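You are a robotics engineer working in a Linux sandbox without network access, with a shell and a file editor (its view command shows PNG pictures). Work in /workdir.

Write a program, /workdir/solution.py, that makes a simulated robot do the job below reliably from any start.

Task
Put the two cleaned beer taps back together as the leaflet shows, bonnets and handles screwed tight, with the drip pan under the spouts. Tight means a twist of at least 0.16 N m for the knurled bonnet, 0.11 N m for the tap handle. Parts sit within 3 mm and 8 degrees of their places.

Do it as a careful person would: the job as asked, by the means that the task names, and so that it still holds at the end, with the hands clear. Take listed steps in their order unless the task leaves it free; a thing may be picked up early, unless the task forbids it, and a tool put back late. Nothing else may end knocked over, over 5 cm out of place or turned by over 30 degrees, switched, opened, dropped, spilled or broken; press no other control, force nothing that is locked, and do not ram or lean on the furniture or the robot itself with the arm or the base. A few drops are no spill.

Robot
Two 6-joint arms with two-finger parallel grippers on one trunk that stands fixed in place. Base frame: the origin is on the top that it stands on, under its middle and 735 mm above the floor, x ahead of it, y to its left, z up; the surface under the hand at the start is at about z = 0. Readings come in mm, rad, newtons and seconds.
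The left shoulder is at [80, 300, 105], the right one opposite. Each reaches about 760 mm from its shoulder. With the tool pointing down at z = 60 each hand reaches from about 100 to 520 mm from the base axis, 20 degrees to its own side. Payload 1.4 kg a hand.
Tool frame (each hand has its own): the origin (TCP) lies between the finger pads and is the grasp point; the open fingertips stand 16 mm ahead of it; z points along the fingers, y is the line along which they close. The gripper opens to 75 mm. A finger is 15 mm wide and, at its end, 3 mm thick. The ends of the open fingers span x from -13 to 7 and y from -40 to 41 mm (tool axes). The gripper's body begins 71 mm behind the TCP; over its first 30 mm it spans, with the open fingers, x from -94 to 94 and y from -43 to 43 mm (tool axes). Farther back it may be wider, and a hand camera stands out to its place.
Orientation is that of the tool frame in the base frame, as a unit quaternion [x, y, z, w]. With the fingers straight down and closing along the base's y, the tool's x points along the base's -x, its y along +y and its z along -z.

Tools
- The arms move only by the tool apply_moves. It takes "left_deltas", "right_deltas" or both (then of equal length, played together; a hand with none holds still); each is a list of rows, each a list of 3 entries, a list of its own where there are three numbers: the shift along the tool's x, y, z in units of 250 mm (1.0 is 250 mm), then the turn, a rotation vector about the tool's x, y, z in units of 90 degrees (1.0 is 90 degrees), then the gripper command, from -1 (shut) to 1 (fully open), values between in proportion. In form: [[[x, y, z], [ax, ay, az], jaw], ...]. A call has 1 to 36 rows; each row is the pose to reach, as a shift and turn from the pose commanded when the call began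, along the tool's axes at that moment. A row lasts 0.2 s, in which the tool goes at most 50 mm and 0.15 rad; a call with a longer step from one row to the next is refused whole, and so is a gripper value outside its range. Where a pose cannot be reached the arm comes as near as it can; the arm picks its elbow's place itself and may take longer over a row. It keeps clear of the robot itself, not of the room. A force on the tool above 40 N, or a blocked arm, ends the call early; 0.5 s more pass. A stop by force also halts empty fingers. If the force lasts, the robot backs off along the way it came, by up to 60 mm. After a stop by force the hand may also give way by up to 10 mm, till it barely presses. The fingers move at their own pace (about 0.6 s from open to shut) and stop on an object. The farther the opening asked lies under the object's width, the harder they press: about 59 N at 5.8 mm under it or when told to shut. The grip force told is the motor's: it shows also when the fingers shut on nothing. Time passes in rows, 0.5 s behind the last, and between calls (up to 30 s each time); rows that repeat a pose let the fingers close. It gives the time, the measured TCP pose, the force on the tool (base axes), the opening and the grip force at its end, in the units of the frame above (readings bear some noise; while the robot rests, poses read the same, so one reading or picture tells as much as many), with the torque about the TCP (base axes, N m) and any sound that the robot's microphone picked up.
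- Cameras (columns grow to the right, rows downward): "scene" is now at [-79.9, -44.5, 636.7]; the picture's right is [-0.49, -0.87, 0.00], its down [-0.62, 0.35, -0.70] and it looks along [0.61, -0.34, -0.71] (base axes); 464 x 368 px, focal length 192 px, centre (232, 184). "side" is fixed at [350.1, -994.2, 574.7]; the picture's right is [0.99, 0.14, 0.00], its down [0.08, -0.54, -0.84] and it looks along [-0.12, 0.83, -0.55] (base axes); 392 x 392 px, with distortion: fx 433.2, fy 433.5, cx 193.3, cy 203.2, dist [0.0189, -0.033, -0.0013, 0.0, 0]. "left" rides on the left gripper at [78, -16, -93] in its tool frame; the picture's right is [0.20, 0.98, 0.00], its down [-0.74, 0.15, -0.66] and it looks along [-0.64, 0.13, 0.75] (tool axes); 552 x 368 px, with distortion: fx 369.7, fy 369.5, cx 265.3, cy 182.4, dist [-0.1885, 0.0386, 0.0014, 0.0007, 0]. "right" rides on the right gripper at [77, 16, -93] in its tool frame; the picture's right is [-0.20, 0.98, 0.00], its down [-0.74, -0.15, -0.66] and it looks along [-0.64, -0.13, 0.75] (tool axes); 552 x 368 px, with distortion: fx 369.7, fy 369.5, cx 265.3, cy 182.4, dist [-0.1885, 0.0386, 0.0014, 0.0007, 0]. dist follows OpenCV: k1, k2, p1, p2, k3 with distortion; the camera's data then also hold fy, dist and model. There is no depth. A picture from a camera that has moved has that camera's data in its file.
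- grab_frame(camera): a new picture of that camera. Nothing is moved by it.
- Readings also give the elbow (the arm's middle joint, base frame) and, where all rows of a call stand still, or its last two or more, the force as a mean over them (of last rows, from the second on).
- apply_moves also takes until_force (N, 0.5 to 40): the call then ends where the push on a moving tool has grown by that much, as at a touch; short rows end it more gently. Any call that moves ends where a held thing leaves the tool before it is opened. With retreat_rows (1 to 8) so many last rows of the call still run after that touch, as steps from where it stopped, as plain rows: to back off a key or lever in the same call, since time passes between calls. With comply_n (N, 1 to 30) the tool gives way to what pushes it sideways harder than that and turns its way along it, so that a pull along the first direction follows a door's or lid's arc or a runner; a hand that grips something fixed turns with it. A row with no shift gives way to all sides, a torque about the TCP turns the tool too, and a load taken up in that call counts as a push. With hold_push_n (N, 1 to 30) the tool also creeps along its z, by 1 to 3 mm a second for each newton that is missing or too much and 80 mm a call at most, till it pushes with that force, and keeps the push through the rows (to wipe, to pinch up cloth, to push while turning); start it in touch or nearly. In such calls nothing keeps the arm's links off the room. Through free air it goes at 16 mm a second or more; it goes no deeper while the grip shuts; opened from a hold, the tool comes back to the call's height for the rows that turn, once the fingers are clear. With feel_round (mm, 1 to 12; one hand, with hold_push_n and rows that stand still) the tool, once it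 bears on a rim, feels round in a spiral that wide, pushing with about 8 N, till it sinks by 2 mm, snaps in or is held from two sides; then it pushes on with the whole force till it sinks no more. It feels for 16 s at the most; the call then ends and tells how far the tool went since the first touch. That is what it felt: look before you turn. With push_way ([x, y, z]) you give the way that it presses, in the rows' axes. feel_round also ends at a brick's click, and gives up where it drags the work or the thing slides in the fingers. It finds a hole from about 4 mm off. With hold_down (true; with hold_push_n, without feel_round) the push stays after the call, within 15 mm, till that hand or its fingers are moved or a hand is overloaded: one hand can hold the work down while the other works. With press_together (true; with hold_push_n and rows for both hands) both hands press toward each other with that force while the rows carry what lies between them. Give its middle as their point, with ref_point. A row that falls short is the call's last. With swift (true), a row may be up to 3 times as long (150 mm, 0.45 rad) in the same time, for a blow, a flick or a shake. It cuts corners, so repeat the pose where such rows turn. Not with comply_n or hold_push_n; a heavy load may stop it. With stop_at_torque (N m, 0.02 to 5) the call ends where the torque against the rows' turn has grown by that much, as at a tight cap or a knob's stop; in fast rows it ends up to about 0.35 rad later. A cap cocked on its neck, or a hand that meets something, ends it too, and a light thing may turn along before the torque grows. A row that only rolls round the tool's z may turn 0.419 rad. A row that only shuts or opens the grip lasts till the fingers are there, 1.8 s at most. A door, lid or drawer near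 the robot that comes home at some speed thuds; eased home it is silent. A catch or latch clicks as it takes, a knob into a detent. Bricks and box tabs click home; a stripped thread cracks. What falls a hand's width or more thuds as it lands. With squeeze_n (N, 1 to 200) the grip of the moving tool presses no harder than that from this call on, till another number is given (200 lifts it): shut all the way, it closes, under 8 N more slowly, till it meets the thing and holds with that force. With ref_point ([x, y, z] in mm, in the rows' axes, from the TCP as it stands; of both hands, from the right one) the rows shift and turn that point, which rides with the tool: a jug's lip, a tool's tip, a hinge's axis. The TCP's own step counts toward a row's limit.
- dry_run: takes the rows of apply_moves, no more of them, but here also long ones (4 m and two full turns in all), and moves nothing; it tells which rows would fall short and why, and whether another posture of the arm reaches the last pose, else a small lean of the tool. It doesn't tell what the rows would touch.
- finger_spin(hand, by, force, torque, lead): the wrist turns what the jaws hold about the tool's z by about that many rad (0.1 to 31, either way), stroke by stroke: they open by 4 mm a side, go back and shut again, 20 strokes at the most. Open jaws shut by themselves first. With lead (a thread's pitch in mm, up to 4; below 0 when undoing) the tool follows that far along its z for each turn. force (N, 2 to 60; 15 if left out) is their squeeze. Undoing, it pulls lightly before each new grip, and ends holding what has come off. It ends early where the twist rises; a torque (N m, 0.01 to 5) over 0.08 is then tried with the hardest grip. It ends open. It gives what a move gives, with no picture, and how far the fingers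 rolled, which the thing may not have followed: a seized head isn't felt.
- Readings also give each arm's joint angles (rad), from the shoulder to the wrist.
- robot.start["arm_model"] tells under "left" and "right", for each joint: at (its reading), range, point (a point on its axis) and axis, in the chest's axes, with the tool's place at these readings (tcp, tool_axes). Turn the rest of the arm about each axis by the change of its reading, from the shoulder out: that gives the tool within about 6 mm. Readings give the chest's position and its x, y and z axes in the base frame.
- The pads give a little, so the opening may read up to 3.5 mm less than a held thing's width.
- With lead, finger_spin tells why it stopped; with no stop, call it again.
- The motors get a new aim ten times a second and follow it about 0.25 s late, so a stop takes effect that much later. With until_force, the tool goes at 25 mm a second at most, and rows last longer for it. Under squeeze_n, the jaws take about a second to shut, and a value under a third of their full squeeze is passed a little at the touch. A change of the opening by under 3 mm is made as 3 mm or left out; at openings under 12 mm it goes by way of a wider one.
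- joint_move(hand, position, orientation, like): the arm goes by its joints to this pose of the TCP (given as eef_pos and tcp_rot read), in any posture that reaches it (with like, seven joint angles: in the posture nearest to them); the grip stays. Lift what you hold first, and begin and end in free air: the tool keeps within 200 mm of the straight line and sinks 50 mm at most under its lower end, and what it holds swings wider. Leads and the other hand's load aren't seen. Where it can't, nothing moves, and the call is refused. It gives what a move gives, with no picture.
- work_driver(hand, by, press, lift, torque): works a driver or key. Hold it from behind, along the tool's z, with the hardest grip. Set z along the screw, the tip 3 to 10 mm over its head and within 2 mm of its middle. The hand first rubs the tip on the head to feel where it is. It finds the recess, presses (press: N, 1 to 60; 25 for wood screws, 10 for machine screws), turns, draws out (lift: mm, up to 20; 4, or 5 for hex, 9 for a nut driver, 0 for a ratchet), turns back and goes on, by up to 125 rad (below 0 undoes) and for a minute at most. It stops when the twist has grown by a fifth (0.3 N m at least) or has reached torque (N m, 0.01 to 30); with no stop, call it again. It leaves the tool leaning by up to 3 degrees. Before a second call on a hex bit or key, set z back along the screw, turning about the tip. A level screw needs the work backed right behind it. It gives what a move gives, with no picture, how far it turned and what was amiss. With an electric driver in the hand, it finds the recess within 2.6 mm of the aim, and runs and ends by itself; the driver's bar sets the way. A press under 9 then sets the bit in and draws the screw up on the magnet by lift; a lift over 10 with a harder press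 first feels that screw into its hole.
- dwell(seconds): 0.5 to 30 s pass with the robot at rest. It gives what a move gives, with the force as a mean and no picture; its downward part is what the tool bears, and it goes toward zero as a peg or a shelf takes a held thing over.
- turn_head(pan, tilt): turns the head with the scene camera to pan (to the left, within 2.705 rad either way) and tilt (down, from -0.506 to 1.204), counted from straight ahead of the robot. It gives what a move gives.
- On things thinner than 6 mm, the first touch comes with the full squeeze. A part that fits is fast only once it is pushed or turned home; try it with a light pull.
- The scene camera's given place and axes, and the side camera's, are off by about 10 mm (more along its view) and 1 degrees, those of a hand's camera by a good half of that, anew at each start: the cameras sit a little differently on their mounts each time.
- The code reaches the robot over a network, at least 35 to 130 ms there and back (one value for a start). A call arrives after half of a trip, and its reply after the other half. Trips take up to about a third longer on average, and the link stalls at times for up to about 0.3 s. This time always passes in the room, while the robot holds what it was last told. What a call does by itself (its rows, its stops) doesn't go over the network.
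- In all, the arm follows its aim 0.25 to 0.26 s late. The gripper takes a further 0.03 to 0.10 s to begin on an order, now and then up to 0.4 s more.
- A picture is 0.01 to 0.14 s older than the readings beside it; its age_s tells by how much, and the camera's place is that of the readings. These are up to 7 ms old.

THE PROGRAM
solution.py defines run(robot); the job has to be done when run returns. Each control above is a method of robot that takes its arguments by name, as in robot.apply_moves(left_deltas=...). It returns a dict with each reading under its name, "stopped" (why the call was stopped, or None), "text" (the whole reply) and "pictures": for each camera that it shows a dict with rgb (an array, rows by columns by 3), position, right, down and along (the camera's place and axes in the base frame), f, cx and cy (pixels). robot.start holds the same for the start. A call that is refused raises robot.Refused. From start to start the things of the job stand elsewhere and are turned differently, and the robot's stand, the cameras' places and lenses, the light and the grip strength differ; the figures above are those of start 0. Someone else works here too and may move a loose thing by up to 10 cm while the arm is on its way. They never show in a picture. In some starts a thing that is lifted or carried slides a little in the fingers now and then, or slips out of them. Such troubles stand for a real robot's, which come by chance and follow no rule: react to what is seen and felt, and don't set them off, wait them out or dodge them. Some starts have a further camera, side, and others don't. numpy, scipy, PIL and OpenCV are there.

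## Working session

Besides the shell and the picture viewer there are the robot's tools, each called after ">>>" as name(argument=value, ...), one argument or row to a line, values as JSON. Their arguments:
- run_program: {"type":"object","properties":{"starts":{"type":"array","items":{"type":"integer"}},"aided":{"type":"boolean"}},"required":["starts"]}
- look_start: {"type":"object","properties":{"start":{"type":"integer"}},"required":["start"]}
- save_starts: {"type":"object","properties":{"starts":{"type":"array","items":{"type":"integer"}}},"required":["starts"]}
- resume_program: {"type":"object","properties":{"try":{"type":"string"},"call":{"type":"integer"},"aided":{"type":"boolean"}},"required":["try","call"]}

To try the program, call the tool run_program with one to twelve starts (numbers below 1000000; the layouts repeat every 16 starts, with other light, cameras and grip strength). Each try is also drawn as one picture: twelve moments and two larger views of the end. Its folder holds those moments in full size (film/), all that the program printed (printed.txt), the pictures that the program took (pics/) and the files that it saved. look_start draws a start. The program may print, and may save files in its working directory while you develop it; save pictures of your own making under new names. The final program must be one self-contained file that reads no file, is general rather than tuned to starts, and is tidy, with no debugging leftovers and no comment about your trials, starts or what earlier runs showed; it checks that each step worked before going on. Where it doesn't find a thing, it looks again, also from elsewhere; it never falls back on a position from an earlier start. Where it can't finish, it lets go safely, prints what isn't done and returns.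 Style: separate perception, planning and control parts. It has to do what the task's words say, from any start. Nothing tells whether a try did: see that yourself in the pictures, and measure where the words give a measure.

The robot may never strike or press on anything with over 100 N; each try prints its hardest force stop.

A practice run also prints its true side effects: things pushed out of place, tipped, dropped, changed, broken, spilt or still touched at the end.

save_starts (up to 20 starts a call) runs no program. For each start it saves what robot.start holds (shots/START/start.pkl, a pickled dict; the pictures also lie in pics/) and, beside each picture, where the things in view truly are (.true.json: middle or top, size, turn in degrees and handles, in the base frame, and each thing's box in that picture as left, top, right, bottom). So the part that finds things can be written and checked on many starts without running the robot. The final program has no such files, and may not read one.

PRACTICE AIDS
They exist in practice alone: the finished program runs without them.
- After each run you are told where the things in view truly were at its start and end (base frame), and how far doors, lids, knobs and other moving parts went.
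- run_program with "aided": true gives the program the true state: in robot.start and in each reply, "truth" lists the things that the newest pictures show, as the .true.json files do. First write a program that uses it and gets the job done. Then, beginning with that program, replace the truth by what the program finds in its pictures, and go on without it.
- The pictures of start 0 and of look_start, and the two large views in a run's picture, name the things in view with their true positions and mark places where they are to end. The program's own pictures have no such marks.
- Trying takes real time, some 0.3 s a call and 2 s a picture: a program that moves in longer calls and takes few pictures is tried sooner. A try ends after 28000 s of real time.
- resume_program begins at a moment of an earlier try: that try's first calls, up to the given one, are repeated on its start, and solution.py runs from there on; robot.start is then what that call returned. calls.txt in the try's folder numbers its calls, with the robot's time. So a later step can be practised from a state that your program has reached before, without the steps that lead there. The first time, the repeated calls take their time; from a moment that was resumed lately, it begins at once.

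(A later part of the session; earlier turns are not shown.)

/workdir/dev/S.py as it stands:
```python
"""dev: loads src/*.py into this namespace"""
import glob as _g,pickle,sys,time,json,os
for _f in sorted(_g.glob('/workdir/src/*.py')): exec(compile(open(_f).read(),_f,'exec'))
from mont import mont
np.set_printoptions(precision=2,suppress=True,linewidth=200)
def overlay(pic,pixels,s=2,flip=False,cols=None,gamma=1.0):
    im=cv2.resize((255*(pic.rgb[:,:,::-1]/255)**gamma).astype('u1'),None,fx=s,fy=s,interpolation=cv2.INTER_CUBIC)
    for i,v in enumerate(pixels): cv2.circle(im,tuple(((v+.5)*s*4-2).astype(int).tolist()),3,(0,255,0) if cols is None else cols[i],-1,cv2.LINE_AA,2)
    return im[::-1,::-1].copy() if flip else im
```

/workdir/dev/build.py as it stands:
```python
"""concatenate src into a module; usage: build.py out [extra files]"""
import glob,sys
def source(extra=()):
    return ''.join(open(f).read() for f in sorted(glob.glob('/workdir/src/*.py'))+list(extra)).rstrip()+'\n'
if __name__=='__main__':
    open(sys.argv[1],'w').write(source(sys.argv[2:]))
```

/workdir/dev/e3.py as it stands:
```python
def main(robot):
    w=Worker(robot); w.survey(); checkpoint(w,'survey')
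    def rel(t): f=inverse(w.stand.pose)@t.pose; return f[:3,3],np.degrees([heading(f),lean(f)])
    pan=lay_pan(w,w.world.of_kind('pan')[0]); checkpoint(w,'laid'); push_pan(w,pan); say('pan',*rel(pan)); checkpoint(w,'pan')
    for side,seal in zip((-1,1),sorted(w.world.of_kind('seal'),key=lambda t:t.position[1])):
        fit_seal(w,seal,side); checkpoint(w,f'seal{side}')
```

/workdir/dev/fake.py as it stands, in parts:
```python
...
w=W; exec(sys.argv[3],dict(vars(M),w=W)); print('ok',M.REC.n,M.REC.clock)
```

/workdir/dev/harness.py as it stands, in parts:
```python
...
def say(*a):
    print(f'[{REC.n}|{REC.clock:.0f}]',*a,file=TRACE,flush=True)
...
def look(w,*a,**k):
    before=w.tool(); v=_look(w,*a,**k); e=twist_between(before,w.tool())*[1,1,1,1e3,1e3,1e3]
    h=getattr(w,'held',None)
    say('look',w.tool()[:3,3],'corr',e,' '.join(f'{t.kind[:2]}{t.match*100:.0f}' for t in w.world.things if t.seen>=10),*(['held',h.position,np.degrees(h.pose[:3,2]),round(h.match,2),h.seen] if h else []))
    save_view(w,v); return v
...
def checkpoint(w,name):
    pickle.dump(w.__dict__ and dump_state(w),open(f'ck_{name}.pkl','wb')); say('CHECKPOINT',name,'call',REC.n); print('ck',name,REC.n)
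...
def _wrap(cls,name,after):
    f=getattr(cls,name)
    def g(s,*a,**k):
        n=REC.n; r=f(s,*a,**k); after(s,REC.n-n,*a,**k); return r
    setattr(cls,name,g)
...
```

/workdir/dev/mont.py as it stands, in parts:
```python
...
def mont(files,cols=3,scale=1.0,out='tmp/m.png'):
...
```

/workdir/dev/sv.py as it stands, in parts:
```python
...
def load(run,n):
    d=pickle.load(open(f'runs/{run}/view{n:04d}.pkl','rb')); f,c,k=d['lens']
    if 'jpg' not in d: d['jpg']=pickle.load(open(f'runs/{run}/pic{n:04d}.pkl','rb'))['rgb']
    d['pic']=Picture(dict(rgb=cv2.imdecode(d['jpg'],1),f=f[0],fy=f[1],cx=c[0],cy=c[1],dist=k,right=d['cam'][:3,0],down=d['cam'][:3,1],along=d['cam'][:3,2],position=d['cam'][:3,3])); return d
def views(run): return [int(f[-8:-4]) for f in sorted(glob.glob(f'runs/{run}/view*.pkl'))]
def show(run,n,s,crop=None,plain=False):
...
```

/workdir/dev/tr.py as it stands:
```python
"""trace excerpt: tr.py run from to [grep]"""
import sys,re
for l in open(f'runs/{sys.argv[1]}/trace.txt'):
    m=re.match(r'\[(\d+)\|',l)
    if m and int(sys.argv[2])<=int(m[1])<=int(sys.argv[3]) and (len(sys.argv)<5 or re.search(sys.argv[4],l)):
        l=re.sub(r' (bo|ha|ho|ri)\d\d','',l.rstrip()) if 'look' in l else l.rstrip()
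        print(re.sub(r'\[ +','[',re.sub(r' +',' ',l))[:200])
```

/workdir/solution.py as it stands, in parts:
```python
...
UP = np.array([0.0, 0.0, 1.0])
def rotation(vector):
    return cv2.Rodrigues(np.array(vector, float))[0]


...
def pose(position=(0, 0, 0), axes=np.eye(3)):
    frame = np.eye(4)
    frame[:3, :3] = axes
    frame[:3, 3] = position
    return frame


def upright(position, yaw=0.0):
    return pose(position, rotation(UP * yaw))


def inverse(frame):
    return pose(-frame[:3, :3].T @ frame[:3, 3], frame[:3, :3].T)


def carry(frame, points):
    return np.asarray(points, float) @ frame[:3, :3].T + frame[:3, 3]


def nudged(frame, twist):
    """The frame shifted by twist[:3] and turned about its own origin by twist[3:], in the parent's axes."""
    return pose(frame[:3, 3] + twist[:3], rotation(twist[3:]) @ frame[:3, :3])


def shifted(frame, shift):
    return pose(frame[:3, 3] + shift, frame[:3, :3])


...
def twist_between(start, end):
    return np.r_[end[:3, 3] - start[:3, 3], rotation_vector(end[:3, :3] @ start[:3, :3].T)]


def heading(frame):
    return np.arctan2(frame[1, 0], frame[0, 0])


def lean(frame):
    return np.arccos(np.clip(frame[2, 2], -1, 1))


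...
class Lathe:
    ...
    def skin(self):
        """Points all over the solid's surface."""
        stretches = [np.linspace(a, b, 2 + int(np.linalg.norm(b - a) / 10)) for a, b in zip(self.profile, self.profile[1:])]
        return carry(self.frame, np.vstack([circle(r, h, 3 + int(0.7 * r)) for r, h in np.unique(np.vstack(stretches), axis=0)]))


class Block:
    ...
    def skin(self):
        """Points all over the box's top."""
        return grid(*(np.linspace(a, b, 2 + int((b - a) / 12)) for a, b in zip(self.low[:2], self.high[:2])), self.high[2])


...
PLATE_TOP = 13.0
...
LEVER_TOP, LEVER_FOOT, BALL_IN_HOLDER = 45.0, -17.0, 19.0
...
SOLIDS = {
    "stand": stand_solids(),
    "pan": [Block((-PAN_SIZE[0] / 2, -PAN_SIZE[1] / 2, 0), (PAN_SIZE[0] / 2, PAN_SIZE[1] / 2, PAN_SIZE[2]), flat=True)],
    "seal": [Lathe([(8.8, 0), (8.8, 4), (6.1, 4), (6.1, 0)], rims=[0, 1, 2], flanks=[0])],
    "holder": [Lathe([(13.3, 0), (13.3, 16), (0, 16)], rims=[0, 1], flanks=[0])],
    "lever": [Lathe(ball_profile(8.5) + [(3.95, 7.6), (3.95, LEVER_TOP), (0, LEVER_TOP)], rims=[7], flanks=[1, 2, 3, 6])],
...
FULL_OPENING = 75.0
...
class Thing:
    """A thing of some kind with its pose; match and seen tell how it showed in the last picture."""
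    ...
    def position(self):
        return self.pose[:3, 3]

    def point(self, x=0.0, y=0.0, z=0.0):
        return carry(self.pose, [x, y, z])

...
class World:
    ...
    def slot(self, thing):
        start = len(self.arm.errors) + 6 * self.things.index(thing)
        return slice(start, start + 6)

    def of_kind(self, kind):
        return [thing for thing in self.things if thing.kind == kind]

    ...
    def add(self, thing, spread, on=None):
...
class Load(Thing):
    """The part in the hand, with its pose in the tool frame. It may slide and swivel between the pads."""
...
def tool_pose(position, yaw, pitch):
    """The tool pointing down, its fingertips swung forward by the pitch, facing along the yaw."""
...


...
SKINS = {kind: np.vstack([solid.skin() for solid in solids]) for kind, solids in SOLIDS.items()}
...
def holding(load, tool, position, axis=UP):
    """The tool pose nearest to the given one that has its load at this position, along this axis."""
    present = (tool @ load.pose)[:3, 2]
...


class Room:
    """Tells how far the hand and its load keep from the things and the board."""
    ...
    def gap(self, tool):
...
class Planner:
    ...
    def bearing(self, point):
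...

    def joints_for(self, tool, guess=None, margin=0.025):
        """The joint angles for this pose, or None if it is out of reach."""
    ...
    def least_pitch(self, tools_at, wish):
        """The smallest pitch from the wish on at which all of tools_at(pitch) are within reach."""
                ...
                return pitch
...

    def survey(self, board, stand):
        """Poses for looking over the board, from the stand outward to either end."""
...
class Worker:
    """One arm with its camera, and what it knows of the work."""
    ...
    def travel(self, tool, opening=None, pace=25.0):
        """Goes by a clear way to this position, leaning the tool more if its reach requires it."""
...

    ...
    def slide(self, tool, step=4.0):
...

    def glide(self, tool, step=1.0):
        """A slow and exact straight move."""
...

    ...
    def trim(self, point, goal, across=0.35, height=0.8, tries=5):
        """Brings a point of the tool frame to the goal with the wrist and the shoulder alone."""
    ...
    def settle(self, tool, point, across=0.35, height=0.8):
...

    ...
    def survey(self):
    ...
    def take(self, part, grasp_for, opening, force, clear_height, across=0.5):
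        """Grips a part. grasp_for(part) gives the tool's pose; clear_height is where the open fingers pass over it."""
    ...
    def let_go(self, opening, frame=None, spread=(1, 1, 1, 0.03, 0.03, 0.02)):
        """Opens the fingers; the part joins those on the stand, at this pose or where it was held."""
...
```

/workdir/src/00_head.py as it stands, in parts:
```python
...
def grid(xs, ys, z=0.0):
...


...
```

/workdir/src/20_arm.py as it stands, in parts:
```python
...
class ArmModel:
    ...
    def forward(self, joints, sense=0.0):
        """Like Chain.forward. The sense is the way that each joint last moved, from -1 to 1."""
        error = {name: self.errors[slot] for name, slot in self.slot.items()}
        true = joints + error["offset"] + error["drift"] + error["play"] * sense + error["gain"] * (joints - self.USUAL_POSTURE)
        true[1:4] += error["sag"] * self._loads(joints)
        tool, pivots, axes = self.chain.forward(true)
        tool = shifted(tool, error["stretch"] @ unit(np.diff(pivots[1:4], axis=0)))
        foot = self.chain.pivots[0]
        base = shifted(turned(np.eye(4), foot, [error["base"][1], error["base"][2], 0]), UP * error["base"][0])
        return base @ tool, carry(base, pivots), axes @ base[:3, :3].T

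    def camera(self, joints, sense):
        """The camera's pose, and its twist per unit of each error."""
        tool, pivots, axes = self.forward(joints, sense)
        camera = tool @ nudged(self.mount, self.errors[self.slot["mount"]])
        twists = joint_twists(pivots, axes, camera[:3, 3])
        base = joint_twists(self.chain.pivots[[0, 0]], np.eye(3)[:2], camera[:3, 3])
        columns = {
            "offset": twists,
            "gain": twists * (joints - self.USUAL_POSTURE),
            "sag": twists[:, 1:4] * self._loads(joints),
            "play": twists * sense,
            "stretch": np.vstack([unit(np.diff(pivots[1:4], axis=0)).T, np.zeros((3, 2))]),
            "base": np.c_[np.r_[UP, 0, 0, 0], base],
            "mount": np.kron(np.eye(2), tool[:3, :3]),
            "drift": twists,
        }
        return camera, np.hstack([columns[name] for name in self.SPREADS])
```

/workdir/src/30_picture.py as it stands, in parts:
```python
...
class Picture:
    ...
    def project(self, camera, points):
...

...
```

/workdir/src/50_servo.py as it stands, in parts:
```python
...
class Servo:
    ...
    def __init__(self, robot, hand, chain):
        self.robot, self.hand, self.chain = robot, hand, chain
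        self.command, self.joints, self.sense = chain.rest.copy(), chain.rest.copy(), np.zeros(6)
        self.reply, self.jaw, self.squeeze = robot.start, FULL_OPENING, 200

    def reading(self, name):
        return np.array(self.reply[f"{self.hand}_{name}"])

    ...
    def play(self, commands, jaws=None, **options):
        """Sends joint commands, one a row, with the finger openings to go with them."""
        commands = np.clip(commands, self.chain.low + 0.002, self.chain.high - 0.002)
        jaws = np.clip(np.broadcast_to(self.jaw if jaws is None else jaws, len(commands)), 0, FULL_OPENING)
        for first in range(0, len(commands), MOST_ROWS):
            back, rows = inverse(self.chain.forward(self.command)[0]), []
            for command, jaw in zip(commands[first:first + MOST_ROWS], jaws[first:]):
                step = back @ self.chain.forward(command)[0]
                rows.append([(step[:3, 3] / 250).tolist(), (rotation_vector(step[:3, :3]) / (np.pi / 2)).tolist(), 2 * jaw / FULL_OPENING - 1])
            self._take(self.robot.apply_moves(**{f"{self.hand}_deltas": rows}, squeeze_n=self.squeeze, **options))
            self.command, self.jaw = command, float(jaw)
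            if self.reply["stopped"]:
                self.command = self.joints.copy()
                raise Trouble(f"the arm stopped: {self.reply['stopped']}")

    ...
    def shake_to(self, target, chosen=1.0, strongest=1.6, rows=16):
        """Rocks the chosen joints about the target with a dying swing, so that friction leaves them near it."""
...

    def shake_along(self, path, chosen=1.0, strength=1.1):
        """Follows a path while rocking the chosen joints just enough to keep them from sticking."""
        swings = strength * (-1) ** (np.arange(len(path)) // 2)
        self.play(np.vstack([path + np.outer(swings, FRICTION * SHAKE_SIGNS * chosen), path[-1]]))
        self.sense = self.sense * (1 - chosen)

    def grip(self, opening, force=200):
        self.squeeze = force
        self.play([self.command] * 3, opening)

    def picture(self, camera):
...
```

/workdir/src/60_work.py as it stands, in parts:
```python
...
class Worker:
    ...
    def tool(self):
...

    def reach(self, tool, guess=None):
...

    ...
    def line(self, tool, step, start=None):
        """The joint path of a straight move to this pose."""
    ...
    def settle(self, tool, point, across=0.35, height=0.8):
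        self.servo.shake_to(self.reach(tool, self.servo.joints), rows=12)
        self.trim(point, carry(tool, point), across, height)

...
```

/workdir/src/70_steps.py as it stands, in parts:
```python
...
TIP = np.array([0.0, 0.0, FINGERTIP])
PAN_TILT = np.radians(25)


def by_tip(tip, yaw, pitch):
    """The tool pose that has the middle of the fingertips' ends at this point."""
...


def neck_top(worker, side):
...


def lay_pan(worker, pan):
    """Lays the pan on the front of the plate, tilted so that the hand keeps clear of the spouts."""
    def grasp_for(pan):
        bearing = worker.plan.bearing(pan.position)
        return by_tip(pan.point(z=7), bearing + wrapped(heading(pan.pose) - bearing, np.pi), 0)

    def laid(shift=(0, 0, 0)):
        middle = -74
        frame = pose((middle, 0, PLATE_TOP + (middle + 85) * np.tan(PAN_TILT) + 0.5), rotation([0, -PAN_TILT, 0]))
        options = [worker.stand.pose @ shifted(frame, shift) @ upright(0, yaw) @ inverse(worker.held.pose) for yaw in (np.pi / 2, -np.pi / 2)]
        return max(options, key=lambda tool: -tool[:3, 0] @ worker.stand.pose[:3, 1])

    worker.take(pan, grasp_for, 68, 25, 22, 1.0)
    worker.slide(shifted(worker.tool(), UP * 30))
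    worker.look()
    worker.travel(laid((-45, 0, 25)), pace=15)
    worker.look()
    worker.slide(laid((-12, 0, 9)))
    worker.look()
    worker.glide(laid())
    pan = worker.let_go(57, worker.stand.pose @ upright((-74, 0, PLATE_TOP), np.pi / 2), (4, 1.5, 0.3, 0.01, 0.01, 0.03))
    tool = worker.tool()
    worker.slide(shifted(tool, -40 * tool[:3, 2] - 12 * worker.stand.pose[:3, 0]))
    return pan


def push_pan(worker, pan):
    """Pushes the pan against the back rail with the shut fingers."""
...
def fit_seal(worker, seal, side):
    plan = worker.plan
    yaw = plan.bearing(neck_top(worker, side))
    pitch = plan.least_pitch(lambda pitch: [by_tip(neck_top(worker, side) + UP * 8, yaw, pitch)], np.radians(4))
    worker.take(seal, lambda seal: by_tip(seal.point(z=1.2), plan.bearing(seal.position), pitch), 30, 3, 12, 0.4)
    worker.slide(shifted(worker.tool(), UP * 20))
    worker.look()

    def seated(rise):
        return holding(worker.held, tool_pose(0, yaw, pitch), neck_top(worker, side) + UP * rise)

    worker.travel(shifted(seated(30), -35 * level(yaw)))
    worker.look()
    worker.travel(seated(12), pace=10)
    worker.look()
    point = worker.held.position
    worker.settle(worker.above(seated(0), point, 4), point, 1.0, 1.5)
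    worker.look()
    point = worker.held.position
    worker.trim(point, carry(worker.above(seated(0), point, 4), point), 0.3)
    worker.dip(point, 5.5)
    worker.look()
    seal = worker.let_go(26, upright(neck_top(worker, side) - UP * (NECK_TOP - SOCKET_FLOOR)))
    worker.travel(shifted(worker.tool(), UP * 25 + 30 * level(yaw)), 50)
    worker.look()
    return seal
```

View /workdir/tmp/m.png

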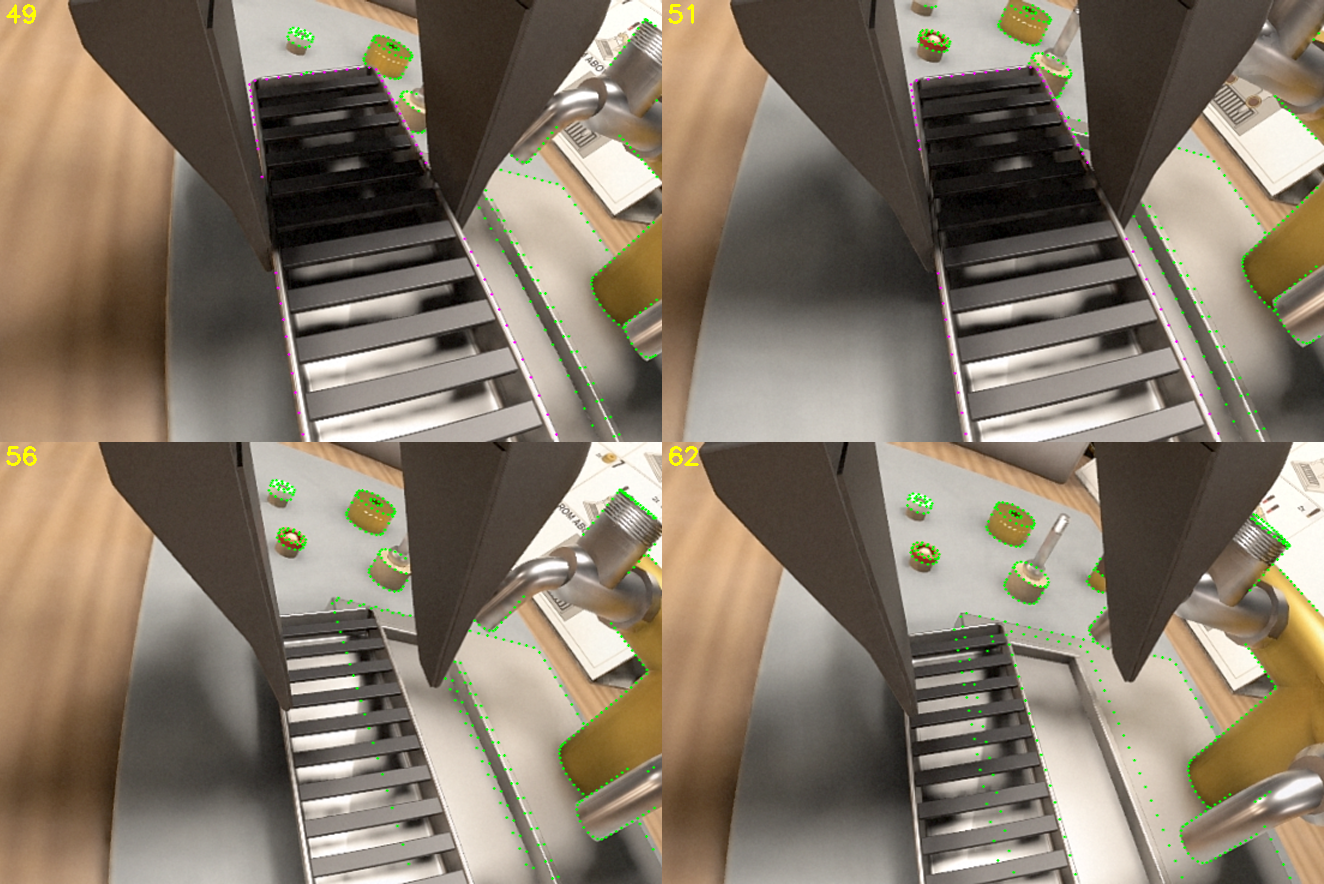

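```bash
cd /workdir && python - <<'EOF'
p='src/20_arm.py'; s=open(p).read()
s=s.replace("""        foot = self.chain.pivots[0]
        base = shifted""","""        tool = tool @ nudged(self.mount, error["mount"]) @ inverse(self.mount)
        foot = self.chain.pivots[0]
        base = shifted""")
s=s.replace("""camera = tool @ nudged(self.mount, self.errors[self.slot["mount"]])""","camera = tool @ self.mount")
open(p,'w').write(s)

p='src/50_servo.py'; s=open(p).read()
s=s.replace("""        self.reply, self.jaw, self.squeeze = robot.start, FULL_OPENING, 200
""","""        self.reply, self.jaw, self.squeeze = robot.start, FULL_OPENING, 200
        self.sag = np.zeros(6)
""")
s=s.replace("""        commands = np.clip(commands, self.chain.low + 0.002, self.chain.high - 0.002)
""","""        commands = np.clip(commands + self.sag, self.chain.low + 0.002, self.chain.high - 0.002)
""")
s=s.replace("""    def shake_along(self""","""    def rest_at(self, target):
        \"\"\"Comes to rest at these joint angles in free air, learning how far a load makes the joints sag.\"\"\"
        for _ in range(3):
            self.shake_to(target, rows=12)
            error = target - self.joints
            if np.abs(error).max() < 0.005:
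                return
            self.sag = np.clip(self.sag + error * (np.abs(error) > 0.003), -0.05, 0.05)

    def shake_along(self""")
s=s.replace("""        self.squeeze = force
        self.play([self.command] * 3, opening)
""","""        self.squeeze = force
        self.play(np.tile(self.command - self.sag, (3, 1)), opening)
""")
open(p,'w').write(s)
p='src/60_work.py'; s=open(p).read()
s=s.replace("self.servo.shake_to(self.reach(tool, self.servo.joints), rows=12)","self.servo.rest_at(self.reach(tool, self.servo.joints))")
open(p,'w').write(s)
p='dev/harness.py'; s=open(p).read()
s+="""_wrap(Servo,'shake_to',lambda s,n,target,chosen=1.0,*a,**k: say('  shake',np.round((target-s.joints)*1e3,1)*chosen,'sag',s.sag*1e3))
_wrap(Worker,'slide',lambda w,n,tool,*a,**k: say('slide err',twist_between(w.tool(),tool)*[1,1,1,1e3,1e3,1e3],'F',w.servo.reading('ft_force')))
"""
open(p,'w').write(s)
EOF
cat > tmp/dbg2.py <<'EOF'
held=Load('pan',pose((0,0,23),np.diag([-1.,1,-1])),np.zeros(3))
st=Thing('stand',w.stand.pose); pts=np.vstack([s.skin() for s in SOLIDS['stand']]); SKINS['stand']=pts[pts[:,2]>30]
for t in (22,25,28,31):
    row=[]
    for m in (-74,-71,-68,-65):
        a=np.radians(t); fr=pose((m,0,PLATE_TOP+min((m+85)*np.tan(a),23*np.sin(a))+.5),rotation([0,-a,0]))
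        T=max([st.pose@fr@upright(0,y)@inverse(held.pose) for y in (np.pi/2,-np.pi/2)],key=lambda T:-T[:3,0]@st.pose[:3,1])
        r=Room([st],50,held); r2=Room([st],62); r.corners=r2.corners=np.array([[0,0,-100.]])
        row.append(f'{m}: {r.gap(T):.0f},{r2.gap(T):.0f},{r2.gap(shifted(T,UP*14)):.0f} {w.plan.joints_for(T) is not None}')
    print(t,row)
EOF
python dev/build.py solution.py dev/harness.py dev/e3.py; python dev/fake.py 013_start1 survey "exec(open('/workdir/tmp/dbg2.py').read(),globals())"
```

```text
22 ['-74: 12,9,12 True', '-71: 9,9,10 True', '-68: 9,6,8 True', '-65: 9,4,7 True']
25 ['-74: 17,13,14 True', '-71: 15,12,12 True', '-68: 13,9,10 True', '-65: 10,6,9 True']
28 ['-74: 16,17,17 True', '-71: 14,14,15 True', '-68: 11,11,13 True', '-65: 9,9,11 True']
31 ['-74: 17,19,19 True', '-71: 13,17,17 True', '-68: 10,14,15 True', '-65: 7,11,13 True']
ok 0 0
```

```bash
cd /workdir && python - <<'EOF'
p='src/70_steps.py'; s=open(p).read()
s=s.replace("middle = -74\n","middle = PAN_LAID\n").replace("upright((-74, 0, PLATE_TOP), np.pi / 2)","upright((PAN_LAID, 0, PLATE_TOP), np.pi / 2)")
s=s.replace("PAN_TILT = np.radians(25)\n","PAN_TILT, PAN_LAID = np.radians(25), -68.0\n")
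s=s.replace("""    worker.travel(laid((-45, 0, 25)), pace=15)
    worker.look()
    worker.slide(laid((-12, 0, 9)))
    worker.look()
    worker.glide(laid())
""","""    worker.travel(laid((-45, 0, 22)), pace=15)
    worker.look()
    worker.settle(laid((-18, 0, 7)), TIP, 1.5, 2.5)
    worker.look()
    worker.glide(laid((0, 0, 4)))
    worker.look()
    worker.trim(TIP, carry(laid((0, 0, 1)), TIP), 1.0, 1.5, 2)
""")
s=s.replace("""    tool = worker.tool()
    worker.slide(shifted(tool, -40 * tool[:3, 2] - 12 * worker.stand.pose[:3, 0]))
""","""    worker.servo.sag[:] = 0
    worker.slide(shifted(worker.tool(), UP * 22))
""").replace("worker.let_go(57,","worker.let_go(60,")
s=s.replace("by_tip(seal.point(z=1.2), plan.bearing(seal.position), pitch), 30, 3, 12, 0.4)","by_tip(seal.point(z=1.0), plan.bearing(seal.position), pitch), 30, 8, 12, 0.4)")
s+='''def fit_lever(worker, holder, side):
    plan, world = worker.plan, worker.world
    yaw = plan.bearing(neck_top(worker, side))
    pitch = plan.least_pitch(lambda pitch: [by_tip(neck_top(worker, side) + UP * 42, yaw, pitch)], np.radians(4))
    lever = world.add(Thing("lever", upright(holder.point(z=BALL_IN_HOLDER))), (0.5, 0.5, 0.5, 0.03, 0.03, 1e-3), holder)
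    worker.take(lever, lambda lever: by_tip(lever.point(z=12), plan.bearing(lever.position), pitch), 30, 20, 40, 0.4)
    for rise in (8, 10, 15):
        worker.slide(shifted(worker.tool(), UP * rise))
        worker.look()
    return pitch


'''
open(p,'w').write(s)
EOF
cat > dev/e3.py <<'EOF'
def rel(w,t): f=inverse(w.stand.pose)@t.pose; return f[:3,3],np.degrees([heading(f),lean(f)])
def by_y(w,kind): return sorted(w.world.of_kind(kind),key=lambda t:t.position[1])
def main(robot):
    w=Worker(robot); w.survey(); checkpoint(w,'survey')
    pan=lay_pan(w,w.world.of_kind('pan')[0]); checkpoint(w,'laid'); push_pan(w,pan); say('pan',*rel(w,pan)); checkpoint(w,'pan')
    for side,seal in zip((-1,1),by_y(w,'seal')):
        fit_seal(w,seal,side); checkpoint(w,f'seal{side}')
    side=1 if robot.start['truth'][0]['centre'] and w.stand.position[1]>-266 and 0 else -1
    k=int(abs(robot.start['right_eef_pos'][0]-161.6)>.05)
    pitch=fit_lever(w,by_y(w,'holder')[k],(-1,1)[k]); say('pitch',pitch)
    w.travel(holding(w.held,tool_pose(0,w.plan.bearing(neck_top(w,-1)),pitch),neck_top(w,(-1,1)[k])+UP*35)); w.look()
EOF
python dev/build.py solution.py dev/harness.py dev/e3.py; python dev/fake.py 013_start1 survey "w.servo.sag=np.zeros(6); pan=lay_pan(w,w.world.of_kind('pan')[0]); push_pan(w,pan); print(fit_lever(w,by_y(w,'holder')[0],-1))"
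```

```text
0.17453292519943298
ok 33 90.70000000000002
```

>>> run_program(
  starts=[0,2],
  aided=true,
)

```text
start 0: the program ran to its end; ended at 257 s after 147 calls; force stops 0; side effects: tap lever1 is still touched; picture: runs/014_start0/film.png
truly, at the start (base frame, mm): tap seal middle [280.0, -100.0, 19.0], turned -90.0 degrees; tap lever middle [355.0, -100.0, 42.0], turned -90.0 degrees; bearing ring middle [280.0, -35.0, 20.0], turned -90.0 degrees; tap seal middle [280.0, -420.0, 19.0], turned -90.0 degrees; tap lever middle [355.0, -420.0, 42.0], turned 0.0 degrees; bearing ring middle [280.0, -485.0, 20.0], turned -90.0 degrees; drip pan middle [350.0, -570.0, 18.0], turned 0.0 degrees; knurled bonnet middle [360.0, -20.0, 19.0], turned -90.0 degrees; tap handle middle [440.0, -60.0, 53.0], turned -90.0 degrees; knurled bonnet middle [360.0, -500.0, 19.0], turned -90.0 degrees; tap handle middle [440.0, -460.0, 53.0], turned -90.0 degrees; wash basket middle [355.0, 302.0, 50.0], turned 0.0 degrees; tap leaflet middle [641.0, 87.0, 133.0], turned -84.0 degrees; tap board middle [350.0, -260.0, 13.0], turned -90.0 degrees; tap stand middle [377.0, -266.0, 77.0], turned -90.0 degrees; small wooden bin middle [425.0, -790.0, 38.0], turned -90.0 degrees
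truly, at the end (base frame, mm): tap seal middle [369.0, -218.0, 133.0], turned -119.0 degrees; tap lever middle [355.0, -100.0, 42.0], turned -90.0 degrees; bearing ring middle [280.0, -35.0, 20.0], turned -90.0 degrees; tap seal middle [369.0, -314.0, 133.0], turned -63.0 degrees; tap lever middle [369.0, -314.0, 193.0], turned 20.0 degrees; bearing ring middle [280.0, -485.0, 20.0], turned -90.0 degrees; drip pan middle [328.0, -263.0, 36.0], turned 91.0 degrees; knurled bonnet middle [360.0, -20.0, 19.0], turned -90.0 degrees; tap handle middle [440.0, -60.0, 53.0], turned -90.0 degrees; knurled bonnet middle [360.0, -500.0, 19.0], turned -90.0 degrees; tap handle middle [440.0, -460.0, 53.0], turned -90.0 degrees; wash basket middle [355.0, 302.0, 50.0], turned 0.0 degrees; tap stand middle [377.0, -266.0, 77.0], turned -90.0 degrees; tap board middle [350.0, -260.0, 13.0], turned -90.0 degrees; tap leaflet middle [641.0, 87.0, 133.0], turned -84.0 degrees
ck survey 35
ck laid 58
ck pan 66
ck seal-1 94
ck seal1 126
real 234 cpu 19 calls 147

start 2: the program ran to its end; ended at 282 s after 156 calls; force stops 0; side effects: tap lever0 is still touched; picture: runs/014_start2/film.png
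truly, at the start (base frame, mm): tap lever middle [355.0, -100.0, 42.0], turned -90.0 degrees; bearing ring middle [280.0, -35.0, 20.0], turned -90.0 degrees; tap seal middle [280.0, -420.0, 19.0], turned -90.0 degrees; tap lever middle [355.0, -420.0, 42.0], turned 0.0 degrees; bearing ring middle [280.0, -485.0, 20.0], turned -90.0 degrees; drip pan middle [350.0, -570.0, 18.0], turned 0.0 degrees; knurled bonnet middle [360.0, -20.0, 19.0], turned -90.0 degrees; tap handle middle [440.0, -60.0, 53.0], turned -90.0 degrees; knurled bonnet middle [360.0, -500.0, 19.0], turned -90.0 degrees; tap handle middle [440.0, -460.0, 53.0], turned -90.0 degrees; wash basket middle [355.0, 302.0, 50.0], turned 0.0 degrees; tap board middle [350.0, -260.0, 13.0], turned -90.0 degrees; tap stand middle [380.0, -260.0, 77.0], turned -90.0 degrees; tap leaflet middle [656.0, 5.0, 133.0], turned -90.0 degrees; small wooden bin middle [425.0, -790.0, 38.0], turned -90.0 degrees
truly, at the end (base frame, mm): tap seal middle [372.0, -211.0, 133.0], turned -123.0 degrees; tap lever middle [372.0, -212.0, 191.0], turned -125.0 degrees; bearing ring middle [280.0, -35.0, 20.0], turned -90.0 degrees; tap seal middle [371.0, -308.0, 133.0], turned -64.0 degrees; tap lever middle [355.0, -420.0, 42.0], turned 0.0 degrees; drip pan middle [331.0, -261.0, 32.0], turned 90.0 degrees; knurled bonnet middle [360.0, -20.0, 19.0], turned -90.0 degrees; tap handle middle [440.0, -60.0, 53.0], turned -90.0 degrees; knurled bonnet middle [360.0, -500.0, 19.0], turned -90.0 degrees; tap handle middle [440.0, -460.0, 53.0], turned -90.0 degrees; wash basket middle [355.0, 302.0, 50.0], turned 0.0 degrees; tap stand middle [380.0, -260.0, 77.0], turned -90.0 degrees; tap board middle [350.0, -260.0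, 13.0], turned -90.0 degrees; tap leaflet middle [656.0, 5.0, 133.0], turned -90.0 degrees
ck survey 35
ck laid 62
ck pan 70
ck seal-1 106
ck seal1 138
real 314 cpu 18 calls 156
```

```bash
cd /workdir && python dev/tr.py 014_start0 45 66; python dev/tr.py 014_start0 127 150 'look|slide|grip'; python dev/tr.py 014_start2 49 70 'glide|shake|trim|pan \['; python - <<'EOF'
import pickle
for r,ns in (('014_start0',(60,66)),('014_start2',(64,70))):
  L=pickle.load(open(f'/workdir/runs/{r}/log.pkl','rb'))
  for n in ns: print(n,[(t['centre'],t['yaw'],t['tilt'],t['foot_top_z']) for t in L[n-1][2]['truth'] if t['name'] in ('drip pan',)])
EOF
cat > tmp/two.py <<'EOF'
import sys; sys.path.insert(0,'dev')
from sv import *
ims=[]
for r in ('014_start0','014_start2'):
    V=views(r); ims+=[show(r,n,2,'tall',True) for n in (V[-7],V[-3],V[-2],V[-1])]
mont(ims,4,1)
EOF
python tmp/two.py
```

```text
[45|59] slide err [0.4 -0.1 6. -9.4 -10.1 1.2] F [-1.5 1.1 -4.2]
[46|59] look [331.3 -577.4 47.1] corr [0.4 -0.3 -0.4 -0.9 -0.9 0.7] held [0.4 0.2 23.4] [0.3 -0.2 -57.3] 0.81 87
[49|70] look [235. -271. 60.9] corr [-1.6 1.7 -0.5 5.4 6.6 0. ] st74 se76 held [-0.1 0.1 23.7] [0.4 -0.2 -57.3] 0.8 88
[50|73] shake [5.2 -2.9 -4.5 -10.5 8. 2.2] sag [0. 0. 0. 0. 0. 0.]
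[51|76] shake [-1.9 -0.1 -3.8 1. 4.2 -1.5] sag [5.2 0. -4.5 -10.5 8. 0. ]
[51|76] trim 0 [1.1, -0.7, 1.46]
[52|76] look [270.4 -270.1 48.4] corr [0.2 0.2 -0.1 0.9 -0.4 -1.4] st72 se84 held [4.6 -0.4 31.4] [-2.4 -0.1 -57.2] 0.8 86
[53|82] glide err [2.6 -0.9 2.3 7.2 -10.6 -2. ] F [-1.9 -2. -0.6]
[54|82] look [283.1 -267.1 51.6] corr [0.1 0.1 0. -0.5 0.5 -0.3] st72 se80 held [5. -0.4 31.4] [-2.1 -0. -57.3] 0.81 87
[55|84] shake [-0. -8.8 -0. 3.9 4.9 0. ] sag [5.2 0. -4.5 -10.5 8. 0. ]
[56|87] shake [-0. -6.1 -0. 0. 3.6 -0. ] sag [5.2 0. -4.5 -10.5 8. 0. ]
[56|87] trim 2 [0.44, -0.86, 1.67]
[57|89] grip (60,) 59.8 0.1
[58|90] slide err [0.5 0.4 0.9 -1. 2.4 1.1] F [-0.5 -0.1 -4.9]
[58|90] CHECKPOINT laid call 58
[60|92] look [251.3 -266.7 70.3] corr [0.5 0.2 0.5 -1.1 -1.6 2.3] st75 se76 pa63
[61|95] grip (0, 10) 0.0 0.1
[62|98] slide err [3.1 0.5 3. 11.8 -14.6 -5.7] F [-1.4 1.8 3.4]
[63|104] glide err [5.8 1.8 4. 9.9 -26.4 1.9] F [0.1 1. -1. ]
[64|107] slide err [-1.3 -0.7 0. -3.1 2.7 -1.6] F [0. -2. -4.]
[66|108] look [259.4 -270.4 84.5] corr [-0.2 -0.3 -0.2 -0.2 0.9 -1. ] st74 se78 pa83
[66|108] pan [-46.9 -2.9 12.9] [88.9 0.1]
[66|108] CHECKPOINT pan call 66
[128|222] look [337.1 -426. 128.5] corr [0.3 -0.5 -1.2 1. 0.9 -5.3] st77 le83
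[130|224] look [334.5 -425.6 85.2] corr [-0. -1. 0.3 -2.9 -0.7 -1.7] st74 le76
[132|231] look [337.9 -426. 48.7] corr [0. 0.6 0.5 1.3 -0.9 1.6] st70 le77
[138|247] grip (0, 20) 6.7 42.8
[139|247] look [339.2 -426.1 45.8] corr [0.1 0.3 -0.2 0.7 0.2 1.2] st70 held [1. -0. 27.2] [-5.6 -0. -57. ] 0.81 21
[140|249] slide err [0.4 -0.2 3.1 -2.6 -5. -0. ] F [-0.1 0.1 -4.6]
[141|249] look [338.3 -426.2 50.5] corr [-0.5 -0.2 -0.2 0.5 1.3 -1.1] st69 held [0.6 -0. 26.9] [-4.8 -0.1 -57.1] 0.8 21
[142|250] slide err [0.9 -0.3 3.3 -3.8 -9.4 -1.4] F [-1.2 -1.1 -4.6]
[143|250] look [337.4 -426. 57.1] corr [0.1 -0.1 -0.1 -0.1 -0.1 0.2] st70 held [0.6 -0. 26.9] [-4.5 -0. -57.1] 0.79 22
[144|252] slide err [0.5 0.1 2.8 -2.9 -9.8 1.3] F [-0.3 0. -4.6]
[145|252] look [337.1 -425.7 69.2] corr [0.2 0.4 -0.1 0.4 0.1 0.9] st73 held [0.7 -0. 26.7] [-4.5 0. -57.1] 0.82 21
[147|257] look [355.8 -320.9 196.9] corr [-0.6 1.7 1.4 0.4 -2.9 3.8] st79 se78 se62 held [0.7 -0.1 26.5] [-4.3 -0. -57.1] 0.79 21
[54|84] shake [3.5 -6.3 -7.3 -13.4 13.1 3.5] sag [0. 0. 0. 0. 0. 0.]
[55|87] shake [-3.4 5.2 -2.5 -1.8 -0.2 -2.9] sag [3.5 -6.3 -7.3 -13.4 13.1 3.5]
[56|90] shake [-2.2 -3.8 0.7 -1.8 -1.7 -3.3] sag [0.1 -1.1 -7.3 -13.4 13.1 3.5]
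[56|90] trim 0 [0.52, -0.03, 0.62]
[58|96] glide err [2.9 1.3 2.6 5.2 -11.4 6.3] F [-1.3 -1.6 -1.8]
[60|99] shake [0. -0. 0. -1.8 -0. -0. ] sag [0.1 -1.1 -7.3 -13.4 13.1 3.5]
[60|99] trim 1 [0.61, -0.08, -0.94]
[67|116] glide err [5.2 2.6 3.7 6. -21.5 6.2] F [0.1 1.8 0.2]
[70|120] pan [-49.4 -2.2 12.9] [89.7 0.1]
60 [([303.0, -259.0, 36.0], 92.0, 3, [22.0, 49.0])]
66 [([328.0, -263.0, 36.0], 91.0, 3, [23.0, 49.0])]
64 [([308.0, -261.0, 32.0], 89.0, 0, [23.0, 41.0])]
70 [([331.0, -261.0, 32.0], 90.0, 0, [23.0, 41.0])]
```

View /workdir/tmp/m.png

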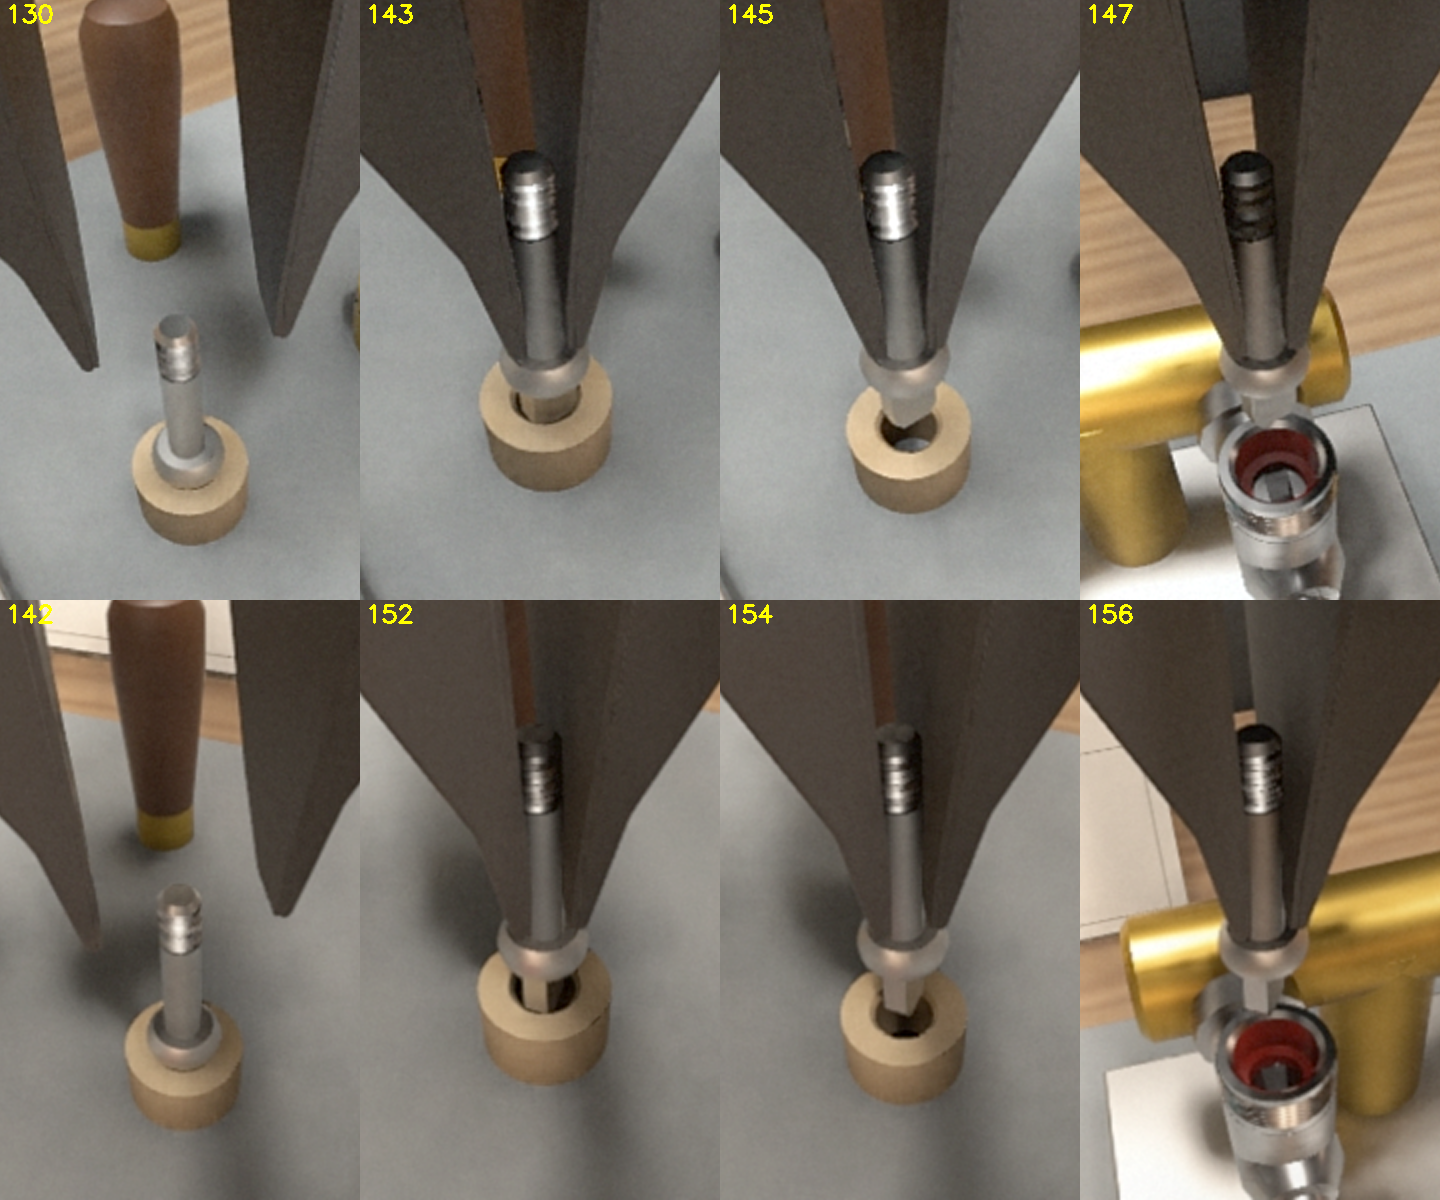

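```bash
cd /workdir && PYTHONPATH=$PYTHONPATH:dev python dev/sv.py 014_start0 3 1.6 49,52,54 "[150,20,430,300]"; python - <<'EOF'
import json,glob
for f in sorted(glob.glob('/workdir/shots/0/pics/*.true.json'))[:3]:
    d=json.load(open(f)); print(f, type(d), set(k for t in (d if isinstance(d,list) else d.get('things',[])) for k in t), list(d.keys()) if isinstance(d,dict) else '')
EOF
```

```text
/workdir/shots/0/pics/000_left.true.json <class 'dict'> {'yaw', 'size', 'tilt', 'foot_top_z', 'box', 'name', 'centre'} ['time_s', 'things']
/workdir/shots/0/pics/000_right.true.json <class 'dict'> {'yaw', 'size', 'tilt', 'foot_top_z', 'box', 'name', 'centre'} ['time_s', 'things']
/workdir/shots/0/pics/000_scene.true.json <class 'dict'> {'yaw', 'size', 'tilt', 'foot_top_z', 'box', 'name', 'centre'} ['time_s', 'things']
```

View /workdir/tmp/m.png

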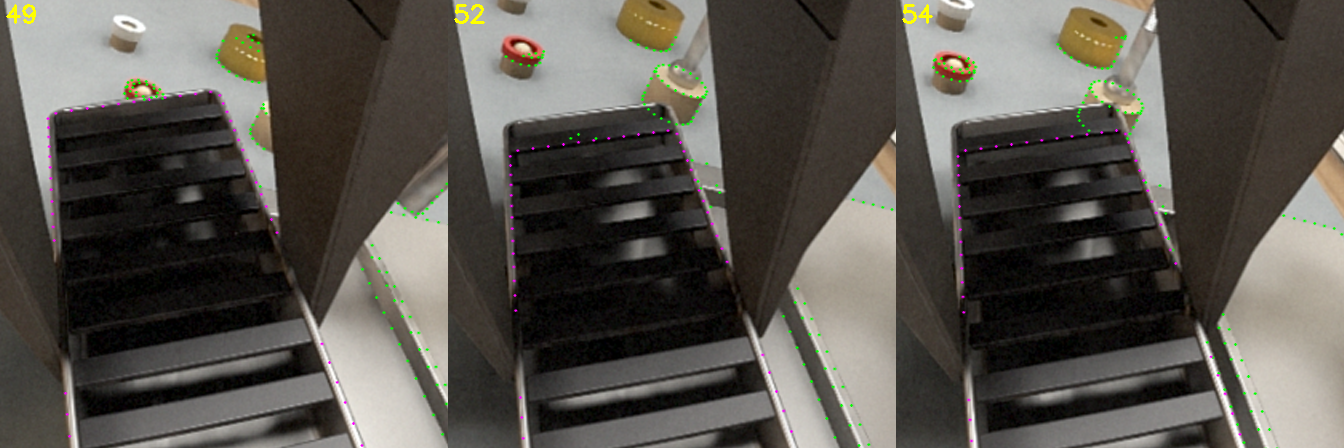

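```bash
cd /workdir && cat > tmp/bars.py <<'EOF'
import sys; sys.path.insert(0,'dev')
from sv import *
rows=[]
for r,n in (('014_start0',37),('014_start0',39),('014_start2',37),('014_start2',39),('014_start0',35),('014_start2',70)):
    d=load(r,n); P=[p for k,p in d['things'] if k=='pan'][0]
    g=grid(np.arange(-85,85,.125),np.arange(-30,30,.5),18).reshape(1360,120,3).transpose(1,0,2)
    u=d['pic'].project(d['cam'],carry(P,g)).astype('f4'); im=cv2.remap(d['pic'].rgb,u,None,cv2.INTER_CUBIC)
    im=(255*(np.clip(im,0,255)[:,:,::-1]/255)**.6).astype('u1').copy()
    for x in range(-80,81,10): cv2.line(im,(int((x+85)*8),0),(int((x+85)*8),12 if x else 25),(0,255,0),1)
    e=carry(inverse(P),d['cam'][:3,3]); cv2.putText(im,str(e.round()),(5,112),0,.5,(0,255,255),1); rows.append(im)
cv2.imwrite('tmp/m.png',np.vstack(rows))
EOF
python tmp/bars.py
```

```text
(no output)
```

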